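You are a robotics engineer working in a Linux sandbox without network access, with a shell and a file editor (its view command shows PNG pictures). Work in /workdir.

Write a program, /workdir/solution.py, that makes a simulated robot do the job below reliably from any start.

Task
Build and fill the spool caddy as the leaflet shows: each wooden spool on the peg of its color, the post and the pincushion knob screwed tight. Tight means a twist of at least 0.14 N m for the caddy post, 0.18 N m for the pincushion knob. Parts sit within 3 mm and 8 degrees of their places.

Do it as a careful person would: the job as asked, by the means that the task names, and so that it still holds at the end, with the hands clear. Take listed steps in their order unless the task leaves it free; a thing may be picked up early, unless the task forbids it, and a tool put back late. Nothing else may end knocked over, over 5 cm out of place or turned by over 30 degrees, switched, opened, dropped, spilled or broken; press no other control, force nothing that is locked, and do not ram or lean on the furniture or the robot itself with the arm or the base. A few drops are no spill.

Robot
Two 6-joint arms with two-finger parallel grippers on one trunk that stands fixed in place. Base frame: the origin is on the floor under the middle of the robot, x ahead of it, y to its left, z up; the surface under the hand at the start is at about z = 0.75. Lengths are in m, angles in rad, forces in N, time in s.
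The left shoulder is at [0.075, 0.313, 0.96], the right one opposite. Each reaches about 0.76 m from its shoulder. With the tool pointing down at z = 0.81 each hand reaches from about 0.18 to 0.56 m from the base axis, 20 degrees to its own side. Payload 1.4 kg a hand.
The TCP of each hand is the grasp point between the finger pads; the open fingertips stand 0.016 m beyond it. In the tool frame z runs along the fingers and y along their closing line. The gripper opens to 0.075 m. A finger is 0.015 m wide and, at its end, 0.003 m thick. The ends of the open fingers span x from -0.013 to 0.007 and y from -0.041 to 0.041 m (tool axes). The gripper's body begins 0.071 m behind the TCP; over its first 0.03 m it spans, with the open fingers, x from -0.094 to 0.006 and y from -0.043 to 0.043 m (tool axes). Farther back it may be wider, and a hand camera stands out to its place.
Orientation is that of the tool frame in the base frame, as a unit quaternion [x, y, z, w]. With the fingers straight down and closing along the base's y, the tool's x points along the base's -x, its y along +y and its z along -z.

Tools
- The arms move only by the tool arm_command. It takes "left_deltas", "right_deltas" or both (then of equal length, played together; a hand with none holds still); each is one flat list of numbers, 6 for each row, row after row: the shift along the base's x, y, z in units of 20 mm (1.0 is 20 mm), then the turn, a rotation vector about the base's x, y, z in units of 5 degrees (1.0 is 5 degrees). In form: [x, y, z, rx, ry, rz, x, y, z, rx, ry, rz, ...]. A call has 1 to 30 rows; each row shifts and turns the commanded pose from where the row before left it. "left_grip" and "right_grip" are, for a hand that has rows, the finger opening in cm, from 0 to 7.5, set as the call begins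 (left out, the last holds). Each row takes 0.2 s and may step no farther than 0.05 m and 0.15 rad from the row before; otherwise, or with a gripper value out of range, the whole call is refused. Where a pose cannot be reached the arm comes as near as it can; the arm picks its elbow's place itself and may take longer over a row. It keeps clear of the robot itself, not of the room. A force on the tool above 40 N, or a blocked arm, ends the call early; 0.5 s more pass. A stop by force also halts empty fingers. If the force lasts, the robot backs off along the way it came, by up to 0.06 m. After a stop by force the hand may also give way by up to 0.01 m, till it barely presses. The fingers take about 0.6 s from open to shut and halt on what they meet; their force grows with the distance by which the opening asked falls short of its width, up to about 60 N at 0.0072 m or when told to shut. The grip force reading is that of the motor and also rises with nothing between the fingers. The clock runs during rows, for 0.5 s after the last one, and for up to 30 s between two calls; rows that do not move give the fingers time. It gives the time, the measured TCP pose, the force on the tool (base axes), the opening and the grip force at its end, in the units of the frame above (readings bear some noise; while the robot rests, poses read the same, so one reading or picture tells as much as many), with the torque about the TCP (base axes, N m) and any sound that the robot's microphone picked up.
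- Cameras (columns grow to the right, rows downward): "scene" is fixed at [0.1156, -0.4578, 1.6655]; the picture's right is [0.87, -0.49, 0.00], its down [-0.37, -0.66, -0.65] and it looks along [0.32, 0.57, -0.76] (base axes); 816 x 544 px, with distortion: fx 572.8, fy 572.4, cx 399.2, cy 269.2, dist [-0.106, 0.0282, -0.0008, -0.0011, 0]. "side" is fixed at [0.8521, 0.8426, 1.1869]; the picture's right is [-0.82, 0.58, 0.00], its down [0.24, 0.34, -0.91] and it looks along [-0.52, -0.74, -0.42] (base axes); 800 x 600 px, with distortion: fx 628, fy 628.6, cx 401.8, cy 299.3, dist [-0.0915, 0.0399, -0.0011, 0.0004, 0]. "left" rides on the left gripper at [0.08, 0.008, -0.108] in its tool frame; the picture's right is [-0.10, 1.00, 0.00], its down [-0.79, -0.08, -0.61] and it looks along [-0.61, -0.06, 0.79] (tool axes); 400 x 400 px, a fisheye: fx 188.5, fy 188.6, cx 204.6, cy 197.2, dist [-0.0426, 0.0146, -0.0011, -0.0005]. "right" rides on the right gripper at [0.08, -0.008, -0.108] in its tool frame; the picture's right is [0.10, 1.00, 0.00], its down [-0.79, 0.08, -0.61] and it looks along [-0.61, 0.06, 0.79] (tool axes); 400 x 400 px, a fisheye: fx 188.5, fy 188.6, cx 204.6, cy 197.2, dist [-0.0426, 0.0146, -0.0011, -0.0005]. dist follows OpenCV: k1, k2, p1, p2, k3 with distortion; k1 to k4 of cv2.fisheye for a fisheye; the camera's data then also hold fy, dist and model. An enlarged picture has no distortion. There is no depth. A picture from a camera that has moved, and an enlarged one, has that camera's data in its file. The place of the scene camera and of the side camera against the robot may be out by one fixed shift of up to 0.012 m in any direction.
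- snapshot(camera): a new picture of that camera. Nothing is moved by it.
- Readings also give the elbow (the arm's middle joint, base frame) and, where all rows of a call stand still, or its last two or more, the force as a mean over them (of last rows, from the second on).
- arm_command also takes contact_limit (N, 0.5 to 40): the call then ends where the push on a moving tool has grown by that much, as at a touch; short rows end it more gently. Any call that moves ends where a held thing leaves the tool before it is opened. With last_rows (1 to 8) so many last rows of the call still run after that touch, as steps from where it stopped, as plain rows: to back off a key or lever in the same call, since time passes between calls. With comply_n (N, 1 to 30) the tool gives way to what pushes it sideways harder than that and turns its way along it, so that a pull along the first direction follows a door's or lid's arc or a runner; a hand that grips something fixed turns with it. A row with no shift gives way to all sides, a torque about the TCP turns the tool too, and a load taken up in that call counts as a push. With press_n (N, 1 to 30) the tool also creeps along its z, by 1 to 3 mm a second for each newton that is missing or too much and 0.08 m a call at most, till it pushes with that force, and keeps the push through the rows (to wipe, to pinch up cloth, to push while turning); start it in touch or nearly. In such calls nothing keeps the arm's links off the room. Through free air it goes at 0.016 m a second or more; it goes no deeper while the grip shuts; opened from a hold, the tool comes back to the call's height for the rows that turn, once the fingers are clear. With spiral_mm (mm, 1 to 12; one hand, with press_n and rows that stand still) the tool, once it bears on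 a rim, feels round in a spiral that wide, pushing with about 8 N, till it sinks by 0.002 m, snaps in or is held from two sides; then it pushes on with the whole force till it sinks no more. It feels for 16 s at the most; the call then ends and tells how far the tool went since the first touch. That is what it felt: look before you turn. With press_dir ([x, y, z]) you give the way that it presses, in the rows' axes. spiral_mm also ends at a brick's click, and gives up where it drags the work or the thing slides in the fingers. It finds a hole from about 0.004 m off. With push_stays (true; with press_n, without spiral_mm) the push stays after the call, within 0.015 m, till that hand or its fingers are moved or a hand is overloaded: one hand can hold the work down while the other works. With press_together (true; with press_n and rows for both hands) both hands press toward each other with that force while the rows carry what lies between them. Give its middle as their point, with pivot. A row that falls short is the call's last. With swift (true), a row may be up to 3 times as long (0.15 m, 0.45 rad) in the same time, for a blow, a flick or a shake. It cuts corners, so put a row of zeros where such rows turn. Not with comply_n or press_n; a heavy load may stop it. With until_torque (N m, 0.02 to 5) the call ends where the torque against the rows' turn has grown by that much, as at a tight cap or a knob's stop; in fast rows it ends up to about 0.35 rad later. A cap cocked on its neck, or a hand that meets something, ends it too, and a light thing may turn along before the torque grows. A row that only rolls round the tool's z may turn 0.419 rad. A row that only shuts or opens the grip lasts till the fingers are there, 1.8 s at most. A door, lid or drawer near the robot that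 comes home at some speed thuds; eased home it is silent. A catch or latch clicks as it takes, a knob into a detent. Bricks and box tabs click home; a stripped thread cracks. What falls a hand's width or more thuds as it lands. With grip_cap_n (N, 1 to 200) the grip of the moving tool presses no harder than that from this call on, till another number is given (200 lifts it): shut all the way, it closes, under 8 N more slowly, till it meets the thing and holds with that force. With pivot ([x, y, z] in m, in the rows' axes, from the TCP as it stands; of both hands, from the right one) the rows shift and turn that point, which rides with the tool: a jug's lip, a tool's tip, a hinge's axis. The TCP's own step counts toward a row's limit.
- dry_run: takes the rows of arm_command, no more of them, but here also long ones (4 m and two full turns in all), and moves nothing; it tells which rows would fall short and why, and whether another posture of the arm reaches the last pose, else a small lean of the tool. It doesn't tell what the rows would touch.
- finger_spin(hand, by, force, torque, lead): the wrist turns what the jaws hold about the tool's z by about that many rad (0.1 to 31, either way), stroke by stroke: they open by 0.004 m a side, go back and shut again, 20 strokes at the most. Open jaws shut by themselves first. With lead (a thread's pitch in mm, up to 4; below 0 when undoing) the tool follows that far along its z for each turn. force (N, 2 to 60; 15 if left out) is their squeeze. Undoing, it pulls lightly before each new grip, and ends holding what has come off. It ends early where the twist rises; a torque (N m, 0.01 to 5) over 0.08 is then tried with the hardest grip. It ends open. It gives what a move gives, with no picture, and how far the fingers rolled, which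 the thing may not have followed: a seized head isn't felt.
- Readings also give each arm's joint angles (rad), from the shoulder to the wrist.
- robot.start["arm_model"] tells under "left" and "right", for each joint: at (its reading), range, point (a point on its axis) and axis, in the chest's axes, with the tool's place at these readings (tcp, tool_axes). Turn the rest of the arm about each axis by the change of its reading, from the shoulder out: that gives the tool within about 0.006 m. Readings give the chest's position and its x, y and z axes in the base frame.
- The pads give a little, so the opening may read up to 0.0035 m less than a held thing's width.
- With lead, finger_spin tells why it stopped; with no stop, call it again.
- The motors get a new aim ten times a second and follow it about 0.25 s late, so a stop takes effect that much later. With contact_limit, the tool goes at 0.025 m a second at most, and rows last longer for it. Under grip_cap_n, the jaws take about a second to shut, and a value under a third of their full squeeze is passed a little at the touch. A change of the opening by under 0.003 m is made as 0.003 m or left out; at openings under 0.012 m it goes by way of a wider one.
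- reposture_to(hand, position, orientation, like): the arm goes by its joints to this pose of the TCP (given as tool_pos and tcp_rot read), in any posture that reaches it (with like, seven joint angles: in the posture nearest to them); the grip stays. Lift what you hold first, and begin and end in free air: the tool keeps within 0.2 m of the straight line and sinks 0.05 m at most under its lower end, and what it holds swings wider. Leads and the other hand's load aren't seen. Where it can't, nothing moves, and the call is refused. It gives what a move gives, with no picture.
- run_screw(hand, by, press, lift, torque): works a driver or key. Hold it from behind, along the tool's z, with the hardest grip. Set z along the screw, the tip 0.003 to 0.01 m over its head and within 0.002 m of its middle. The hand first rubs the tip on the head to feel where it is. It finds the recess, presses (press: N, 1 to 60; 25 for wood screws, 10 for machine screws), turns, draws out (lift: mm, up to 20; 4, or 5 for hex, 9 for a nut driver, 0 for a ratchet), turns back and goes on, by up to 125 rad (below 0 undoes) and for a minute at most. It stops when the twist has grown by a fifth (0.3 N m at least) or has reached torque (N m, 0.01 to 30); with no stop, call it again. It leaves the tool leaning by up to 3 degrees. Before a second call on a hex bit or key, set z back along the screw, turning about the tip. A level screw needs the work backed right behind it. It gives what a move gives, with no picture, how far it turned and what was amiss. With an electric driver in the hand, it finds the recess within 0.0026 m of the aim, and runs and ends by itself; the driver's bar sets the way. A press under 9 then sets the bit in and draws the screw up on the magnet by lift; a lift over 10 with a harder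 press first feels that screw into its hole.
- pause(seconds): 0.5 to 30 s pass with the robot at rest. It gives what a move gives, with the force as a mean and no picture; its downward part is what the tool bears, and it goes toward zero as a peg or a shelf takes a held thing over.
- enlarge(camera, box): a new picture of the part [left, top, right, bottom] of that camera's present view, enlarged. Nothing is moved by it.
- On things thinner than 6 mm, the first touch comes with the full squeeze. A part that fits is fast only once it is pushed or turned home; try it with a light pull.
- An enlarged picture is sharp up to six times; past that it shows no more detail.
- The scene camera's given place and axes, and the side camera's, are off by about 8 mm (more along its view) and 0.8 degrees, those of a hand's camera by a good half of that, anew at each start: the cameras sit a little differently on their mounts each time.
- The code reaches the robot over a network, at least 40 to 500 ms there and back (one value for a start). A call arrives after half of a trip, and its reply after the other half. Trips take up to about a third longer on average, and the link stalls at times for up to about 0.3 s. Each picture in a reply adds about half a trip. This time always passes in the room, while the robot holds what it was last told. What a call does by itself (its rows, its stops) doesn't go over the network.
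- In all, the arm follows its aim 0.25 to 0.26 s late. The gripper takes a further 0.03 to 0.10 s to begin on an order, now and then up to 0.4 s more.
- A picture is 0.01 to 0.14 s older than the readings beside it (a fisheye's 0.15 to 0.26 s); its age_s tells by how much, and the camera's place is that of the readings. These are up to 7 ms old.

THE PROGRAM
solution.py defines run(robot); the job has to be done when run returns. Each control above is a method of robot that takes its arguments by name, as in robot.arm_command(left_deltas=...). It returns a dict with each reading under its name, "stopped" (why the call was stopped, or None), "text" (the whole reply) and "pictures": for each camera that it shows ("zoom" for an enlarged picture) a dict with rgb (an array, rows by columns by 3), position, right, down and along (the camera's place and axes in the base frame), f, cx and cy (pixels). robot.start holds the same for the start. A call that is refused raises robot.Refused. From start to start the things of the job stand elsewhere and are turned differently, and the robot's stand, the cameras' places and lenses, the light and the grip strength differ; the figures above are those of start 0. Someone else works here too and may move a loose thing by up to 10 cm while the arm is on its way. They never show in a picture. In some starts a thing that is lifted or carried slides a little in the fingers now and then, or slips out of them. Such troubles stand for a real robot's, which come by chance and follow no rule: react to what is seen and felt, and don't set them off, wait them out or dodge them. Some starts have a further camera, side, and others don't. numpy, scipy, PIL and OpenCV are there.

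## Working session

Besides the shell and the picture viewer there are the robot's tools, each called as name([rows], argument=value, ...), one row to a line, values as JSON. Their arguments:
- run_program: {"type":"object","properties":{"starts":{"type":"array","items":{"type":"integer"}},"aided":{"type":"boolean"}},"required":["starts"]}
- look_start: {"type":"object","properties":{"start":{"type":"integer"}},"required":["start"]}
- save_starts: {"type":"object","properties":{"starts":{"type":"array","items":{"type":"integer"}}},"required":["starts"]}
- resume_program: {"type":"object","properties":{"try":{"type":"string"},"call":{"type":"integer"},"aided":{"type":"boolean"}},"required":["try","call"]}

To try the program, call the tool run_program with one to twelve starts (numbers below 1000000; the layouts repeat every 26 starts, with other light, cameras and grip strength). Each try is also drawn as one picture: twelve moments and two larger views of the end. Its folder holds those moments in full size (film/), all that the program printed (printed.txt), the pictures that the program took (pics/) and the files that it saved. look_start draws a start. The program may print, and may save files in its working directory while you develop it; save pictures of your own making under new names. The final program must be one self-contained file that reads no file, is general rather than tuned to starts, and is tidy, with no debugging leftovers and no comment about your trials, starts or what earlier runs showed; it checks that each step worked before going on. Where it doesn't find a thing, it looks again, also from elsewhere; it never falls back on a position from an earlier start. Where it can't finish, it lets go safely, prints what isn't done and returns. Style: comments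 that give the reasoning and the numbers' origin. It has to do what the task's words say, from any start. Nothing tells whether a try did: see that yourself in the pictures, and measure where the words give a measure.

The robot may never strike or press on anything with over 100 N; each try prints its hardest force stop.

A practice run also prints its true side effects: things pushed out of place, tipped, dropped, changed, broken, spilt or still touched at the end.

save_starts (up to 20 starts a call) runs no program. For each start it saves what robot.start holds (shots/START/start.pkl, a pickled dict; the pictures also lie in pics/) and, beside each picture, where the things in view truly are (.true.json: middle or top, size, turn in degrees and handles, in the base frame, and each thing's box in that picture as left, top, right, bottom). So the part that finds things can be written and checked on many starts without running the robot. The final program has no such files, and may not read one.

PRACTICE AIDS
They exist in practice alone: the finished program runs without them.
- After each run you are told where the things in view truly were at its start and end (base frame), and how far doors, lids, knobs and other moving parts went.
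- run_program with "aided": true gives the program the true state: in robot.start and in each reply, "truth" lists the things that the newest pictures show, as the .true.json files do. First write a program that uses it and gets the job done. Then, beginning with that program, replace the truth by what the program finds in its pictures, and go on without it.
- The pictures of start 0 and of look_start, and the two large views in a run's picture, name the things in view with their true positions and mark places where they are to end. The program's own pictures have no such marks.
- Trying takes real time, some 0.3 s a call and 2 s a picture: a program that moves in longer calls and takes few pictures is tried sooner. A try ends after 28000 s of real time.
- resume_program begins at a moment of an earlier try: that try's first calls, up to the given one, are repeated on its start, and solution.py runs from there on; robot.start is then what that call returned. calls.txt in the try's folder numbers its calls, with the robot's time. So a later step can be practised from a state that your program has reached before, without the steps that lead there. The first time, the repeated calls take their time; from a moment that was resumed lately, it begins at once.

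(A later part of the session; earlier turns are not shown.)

```bash
cd /workdir && cat src/70_job.py
```

```text
# ---------------------------------------------------------------------------------------------
# The job.
# ---------------------------------------------------------------------------------------------

SQUEEZE = 0.009     # asking for this much less than a part's width gives the full grip
GAP = 0.007         # a part is lined up this far above the tip of its peg
THREAD = 0.0032     # post and knob rest this high until they are screwed down, which takes three turns
# How closely a correction has to meet the wanted shift (m) and turn (rad): tilt matters less than place.
EXACT = np.array([1e-4, 1e-4, 1e-4, 0.01, 0.01, 0.01])


def misplacement(part, T, target):
    """The step from the part's pose T to target. Only the tier's yaw counts, and that by quarter turns."""
    yaw = wrap(yaw_of(target) - yaw_of(T), np.pi / 2) if part.kind is TIER_KIND else 0.0
    return np.r_[target[:3, 3] - T[:3, 3], np.cross(T[:3, 2], UP)[:2], yaw]


class Job:
    def __init__(self, robot):
        self.rig, self.world = Rig(robot), World()
        self.planner = Planner(self.world, self.rig.arms)
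        self.lookout = Lookout(self.rig, self.world, self.planner)
        self.surveyed = False
        self.carried = None     # the step whose part is in a hand
        self.upset = False      # whether something went wrong and has not been cleared up

    # Small moves.

    def hover(self, grasp):
        self.lookout.park(*(arm for arm in self.rig.arms if arm is not grasp.arm))
        self.lookout.go(grasp.arm, grasp.arm.solve(shift(z=HOVER) @ grasp.tool), grip=grasp.opening)

    def descend(self, arm, tool):
        q = arm.solve(tool)
        self.rig.arrive(arm, q, arm.line(arm.true(q + LEAD_IN), 0.06))

    def rise(self, arm, by=HOVER, speed=0.06):
        self.rig.move(arm, arm.line(shift(z=by) @ arm.true(arm.goal), speed))

    def let_go(self, grasp):
        self.carried = None
        self.rig.move(grasp.arm, grip=grasp.width + LET_GO)
        self.rise(grasp.arm)

    # Taking a part and putting it somewhere.

    def take(self, step):
        """Picks the step's part up. False if a close look shows that the step has to be planned anew."""
        part, arm, before = step.part, step.grasp.arm, step.part.T
        self.hover(step.grasp)
        self.lookout.review(self.world.loose(part.middle, 0.22), self.rig.cameras_from(arm))
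        step.grasp = grasp = self.planner.adjusted(part, step.grasp, before)
        if not grasp:
            return False
        self.descend(arm, grasp.tool)
        if (arm.tool - grasp.tool)[2, 3] > 0.005:
            raise Trouble(f'the hand does not get down to the {part.kind.name}')
        self.rig.move(arm, grip=grasp.width - SQUEEZE)
        if not arm.holding:
            self.lookout.mirages.append((part.kind, part.middle))
            part.T = None
            raise Trouble(f'the fingers missed the {part.kind.name}')
        # Along the pads the part sits off by as much as the hand did; across them it was centred.
        grasp.held = pose(position=(inverse(arm.tool) @ grasp.tool)[:3, 3] * [1, 0, 1]) @ grasp.held
        self.carried = step
        self.rise(arm)
        grasp.held = self.lookout.in_hand(arm, part, grasp.held)
        return True

    def bring(self, step):
        """Carries the part to just above its goal. It may slide on the way, and the plan then follows."""
        part, grasp, arm = step.part, step.grasp, step.grasp.arm
        yaws = HEADINGS if tilt_of(step.goal) < 15 * DEG else np.array([0, -10, 10]) * DEG
        for _ in range(3):
            plan = self.planner.carrying(part, [grasp], step.goal, step.seat, yaws)
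            if not plan:
                break
            above = shift(z=step.seat.peg + 0.014 if step.seat else 0.03) @ plan.goal
            self.lookout.go(arm, arm.solve(above @ inverse(grasp.held)), (part, grasp.held))
            planned, grasp.held = grasp.held, self.lookout.in_hand(arm, part, grasp.held)
            if length((planned - grasp.held)[:3, 3]) < 0.005 and length((planned - grasp.held)[:3, 2]) < 6 * DEG:
                step.goal = plan.goal
                return
        raise Trouble(f'the {part.kind.name} sits badly in the hand')

    def set_down(self, step):
        """Sets the part on the ground, aiming a millimetre low so that it does not drop."""
        self.descend(step.grasp.arm, shift(z=-MM) @ step.goal @ inverse(step.grasp.held))
        step.part.T = step.goal
        self.let_go(step.grasp)

    def line_up(self, step):
        """Brings the part roughly over its peg. Gives where the peg's tip is by this arm's own reckoning."""
        part, seat, grasp, arm = step.part, step.seat, step.grasp, step.grasp.arm
        exact = EXACT * [1, 1, 1, 1, 1, 1 if part.kind is TIER_KIND else 100]
        for tries in range(5):
            T, held = self.lookout.gauge(arm, part, seat, grasp.held) if arm.holding else (None, None)
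            if T is None:
                raise Trouble(f'the {part.kind.name} is not to be seen in the hand')
            grasp.held, move = held, misplacement(part, T, shift(z=seat.peg) @ seat.pose)
            tip = grasp.foot + move[:3]
            move[:3] += GAP * arm.slant(grasp.foot)
            if length(move[:2]) < (2.5 + tries / 2) * MM and abs(move[2]) < 3.5 * MM and length(move[3:]) < (1.5 + tries / 3) * DEG:
                return tip
            if length(move[:3]) > 0.03 or length(move[3:]) > 12 * DEG:
                break
            self.rig.arrive(arm, arm.now + arm.share(grasp.foot, move, exact))
        raise Trouble(f'the {part.kind.name} cannot be lined up with its peg')

    def enter(self, grasp, tip):
        """Threads the part onto the peg's tip, and tells whether it went on.

        Whole moves scatter by 2 mm, but a bore finds its peg only from 1 mm off. So single joints are
        jogged till the readings show the aim right; then the shoulder alone sinks, which keeps the aim.
        """
        arm = grasp.arm
        effect, slant = arm.motion(arm.now, grasp.foot)[:, :3], arm.slant(grasp.foot)
        lift = np.eye(6)[1] / effect[1, 2]
        for tries in range(14):
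            off = grasp.foot - tip
            miss = (off - off[2] * slant)[:2]
            change = arm.trim(miss, (effect - effect[:, 2:] * slant)[:, :2])
            if length(miss) < (0.3 + 0.03 * tries) * MM or not change.any():
                break
            height = off[2] + change @ effect[:, 2]
            self.rig.jog(arm, change + lift * (GAP - height) * (height < GAP / 2))
        # Blocked, the arm's give still lets the readings sink by up to 2 mm.
        for _ in range(2):
            self.rig.jog(arm, lift * ((tip - grasp.foot)[2] - 0.008), 3)
            if (tip - grasp.foot)[2] > 0.0035:
                return True
        return False

    def put_on(self, step):
        part, seat, grasp, arm = step.part, step.seat, step.grasp, step.grasp.arm
        # The cameras are least sure along the hand camera's view, so later tries aim a little nearer and farther.
        for aside in 0.0, 0.0, MM, -MM:
            tip = self.line_up(step)
            if self.enter(grasp, tip + aside * unit((self.rig.camera(arm.name)[:3, 3] - tip) * [1, 1, 0])):
                break
            self.rig.arrive(arm, arm.solve(pose(position=tip + GAP * arm.slant(grasp.foot) - grasp.foot) @ arm.tool))
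        else:
            raise Trouble(f'the {part.kind.name} does not go onto its peg')
        rest = THREAD if part.press else 0.0
        end = tip + (rest - seat.peg) * UP
        for push in MM, 4 * MM:
            if (grasp.foot - end)[2] > 2.5 * MM:
                self.rig.move(arm, arm.line(pose(position=end - push * UP - grasp.foot) @ arm.tool, 0.03))
        if (grasp.foot - end)[2] > 0.005:
            raise Trouble(f'the {part.kind.name} sticks on its peg')
        part.seat, part.T = seat, seat.pose
        self.let_go(grasp)
        self.inspect(arm, part, rest)

    def inspect(self, arm, part, height):
        """Makes sure that a part which was let go sits on its seat, at this height."""
        T, _ = self.lookout.gauge(arm, part, part.seat)
        if T is None:
            self.lookout.park(arm)
            sits = self.lookout.confirm(part, self.rig.cameras)
        else:
            off = misplacement(part, T, shift(z=height) @ part.seat.pose)
            sits = length(off[:2]) < 2.5 * MM and abs(off[2]) < 2.5 * MM and length(off[3:]) < 6 * DEG
            part.T = part.seat.pose @ turn(2, -off[5])
        if not sits:
            part.seat, part.T = None, T
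            raise Trouble(f'the {part.kind.name} does not sit right')

    # Turning, clockwise only: that is what tightens, so turning the caddy undoes nothing.

    def reach_for(self, part):
        """Puts the open fingers round a seated part. Gives the grasp and how far a stroke from it can go."""
        for _ in range(3):
            (grasp, sweep), before = self.planner.turning(part), part.middle
            self.hover(grasp)
            self.lookout.locate_caddy(self.rig.cameras_from(grasp.arm))
            if length(part.middle - before) < 0.008:
                grasp.tool = pose(position=part.middle - before) @ grasp.tool
                self.descend(grasp.arm, grasp.tool)
                return grasp, sweep
        raise Trouble('the caddy does not stay in one place')

    def stroke(self, grasp, angle, press=0.0):
        """Grips, turns, lets go and comes back. Gives how far the caddy turned along."""
        arm, base = grasp.arm, self.world.base
        # Each grip pulls the caddy back under the hand. Following it every time would let it wander.
        off = (base.T - grasp.tool @ PAD)[:3, 3] * [1, 1, 0]
        if length(off) > 0.02:
            raise Trouble('the caddy has shifted')
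        if length(off) > 0.005:
            grasp.tool = pose(position=off - 0.002 * unit(off)) @ grasp.tool
            self.rig.move(arm, arm.line(grasp.tool))
        centre = (grasp.tool @ PAD)[:3, 3]
        arc = arm.solve(about(centre, turn(2, np.linspace(0, -angle, int(angle / 0.11) + 2))) @ grasp.tool)
        self.rig.move(arm, grip=grasp.width - SQUEEZE, settle=1)
        if not arm.holding:
            raise Trouble('the fingers missed what they were to turn')
        self.rig.move(arm, np.r_[arm.pressing(np.r_[arc[:1], arc, arc[-1:]], centre, press), arc[-1:]], settle=0)
        self.rig.move(arm, grip=grasp.opening, settle=1)
        self.rig.move(arm, arc[::-1], settle=1)
        yaw = yaw_of(base.T)
        self.lookout.locate_caddy(self.rig.cameras_from(arm), angle)
        return wrap(yaw - yaw_of(base.T))

    def screw(self, part):
        """Turns the part until the whole caddy turns with it, though it is pressed onto the table."""
        grasp, sweep = self.reach_for(part)
        for turned in np.arange(0, 6 * 360 * DEG, sweep):
            if self.stroke(grasp, sweep, part.press) > 25 * DEG:
                break
            # Long past three turns it is the fingers that slip, at about 0.3 N m or more. If the caddy
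            # follows them once it is not pressed, that shows that the thread is home.
            if turned > 4 * 360 * DEG and self.stroke(grasp, sweep) > 25 * DEG:
                self.stroke(grasp, sweep, part.press)
                break
        else:
            raise Trouble(f'the {part.kind.name} does not get tight')
        self.rise(grasp.arm)
        T, _ = self.lookout.gauge(grasp.arm, part, part.seat)
        if T is not None and (T - part.seat.pose)[2, 3] > THREAD / 2:
            raise Trouble(f'the {part.kind.name} binds before it is down')
        part.tight = True

    def turn_caddy(self, angle):
        grasp, sweep = self.reach_for(self.world.knob if self.world.knob.tight else self.world.post)
        while angle > 8 * DEG:
            # The hand's give and the slip of the pads lose about 4 degrees a stroke.
            turned = self.stroke(grasp, min(angle + 4 * DEG, sweep))
            if turned < 3 * DEG:
                raise Trouble('the caddy does not turn')
            angle -= turned
        self.rise(grasp.arm)

    # The whole.

    def install(self, part):
        """Takes a part to its seat in as many steps as that needs."""
        for steps in range(8):
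            if part.seat:
                return part.done or self.screw(part)
            if part.T is None:
                self.lookout.hunt(part)
            # With each step taken, a more awkward move is accepted rather than yet another step.
            step = self.planner.next_step(part, 4 + steps) or self.planner.slack and self.planner.clearing(part)
            if not step:
                raise Trouble(f'no hand can get at the {part.kind.name}')
            if step.spin:
                self.turn_caddy(step.spin)
            elif self.take(step):
                self.bring(step)
                self.put_on(step) if step.seat else self.set_down(step)
        raise Trouble(f'the {part.kind.name} does not get any nearer to its seat')

    def unload(self):
        """Sets down what a hand still holds after a mishap: on a free spot, or else where it was taken."""
        step, grasp, arm = self.carried, self.carried.grasp, self.carried.grasp.arm
        self.rig.move(arm)
        if not arm.holding:
            step.part.T, self.carried = None, None
            return
        self.rise(arm, 0.035)
        with suppress(Trouble):
            self.lookout.locate_caddy(self.rig.cameras)
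            grasp.held = self.lookout.in_hand(arm, step.part, grasp.held)
        self.carried = self.planner.aside(step.part, [grasp], self.world.base.middle) or Step(step.part, grasp, grasp.tool @ grasp.held, 0.0)
        self.lookout.go(arm, arm.solve(shift(z=0.03) @ self.carried.goal @ inverse(grasp.held)), (step.part, grasp.held))
        self.set_down(self.carried)

    def recover(self):
        """Gets the hands empty and clear, and takes stock."""
        if self.carried:
            self.unload()
        for arm in self.rig.arms:
            if arm.tool[2, 3] < TABLE + 0.2:
                if arm.holding:
                    self.rig.move(arm, grip=arm.opening + 0.004 + LET_GO)
                self.rise(arm)
        self.lookout.park(*self.rig.arms)
        if self.surveyed:
            self.lookout.locate_caddy(self.rig.cameras, np.pi / 2)
            self.lookout.review(self.world.loose(self.world.base.middle, np.inf), self.rig.cameras)
        self.upset = False

    def persist(self, task, *arguments, attempts=5):
        """Tries a task till it works, clearing up in between and planning a little differently each time."""
        for attempt in range(attempts):
            self.planner.whim, self.planner.slack = 0.4 * attempt, 0.002 * attempt
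            try:
                if self.upset:
                    self.recover()
                task(*arguments)
                return True
            except Trouble as trouble:
                print(f'Setback: {trouble}.')
                self.upset = True
        return False

    def turn_back(self, yaw):
        """Turns the caddy on till it faces as it did."""
        angle = (yaw_of(self.world.base.T) - yaw) % (2 * np.pi)
        if abs(wrap(angle)) > 20 * DEG:
            self.turn_caddy(angle)

    def run(self):
        world = self.world
        self.surveyed = self.persist(self.lookout.survey, attempts=3)
        if self.surveyed:
            yaw = yaw_of(world.base.T)
            # A second round makes up for what went wrong in the first, or was upset later.
            for _ in range(2):
                for part in world.parts:
                    if not part.done and world.ready_for(part):
                        self.persist(self.install, part)
                if world.knob.tight:
                    self.persist(self.turn_back, yaw)
                self.persist(self.check, attempts=2)
                if all(part.done for part in world.parts):
                    break
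        undone = [part.kind.name for part in world.parts if not part.done]
        print('Not done: ' + ', '.join(undone) + '.' if undone else 'The caddy is built and filled.')

    def check(self):
        """With the hands clear, makes sure that all that only sits on its peg is still there."""
        self.recover()
        for part in self.world.parts:
            if part.seat and not part.press and part is not self.world.tier and not self.lookout.confirm(part, self.rig.cameras):
                part.seat, part.T = None, None


def run(robot):
    Job(robot).run()
```

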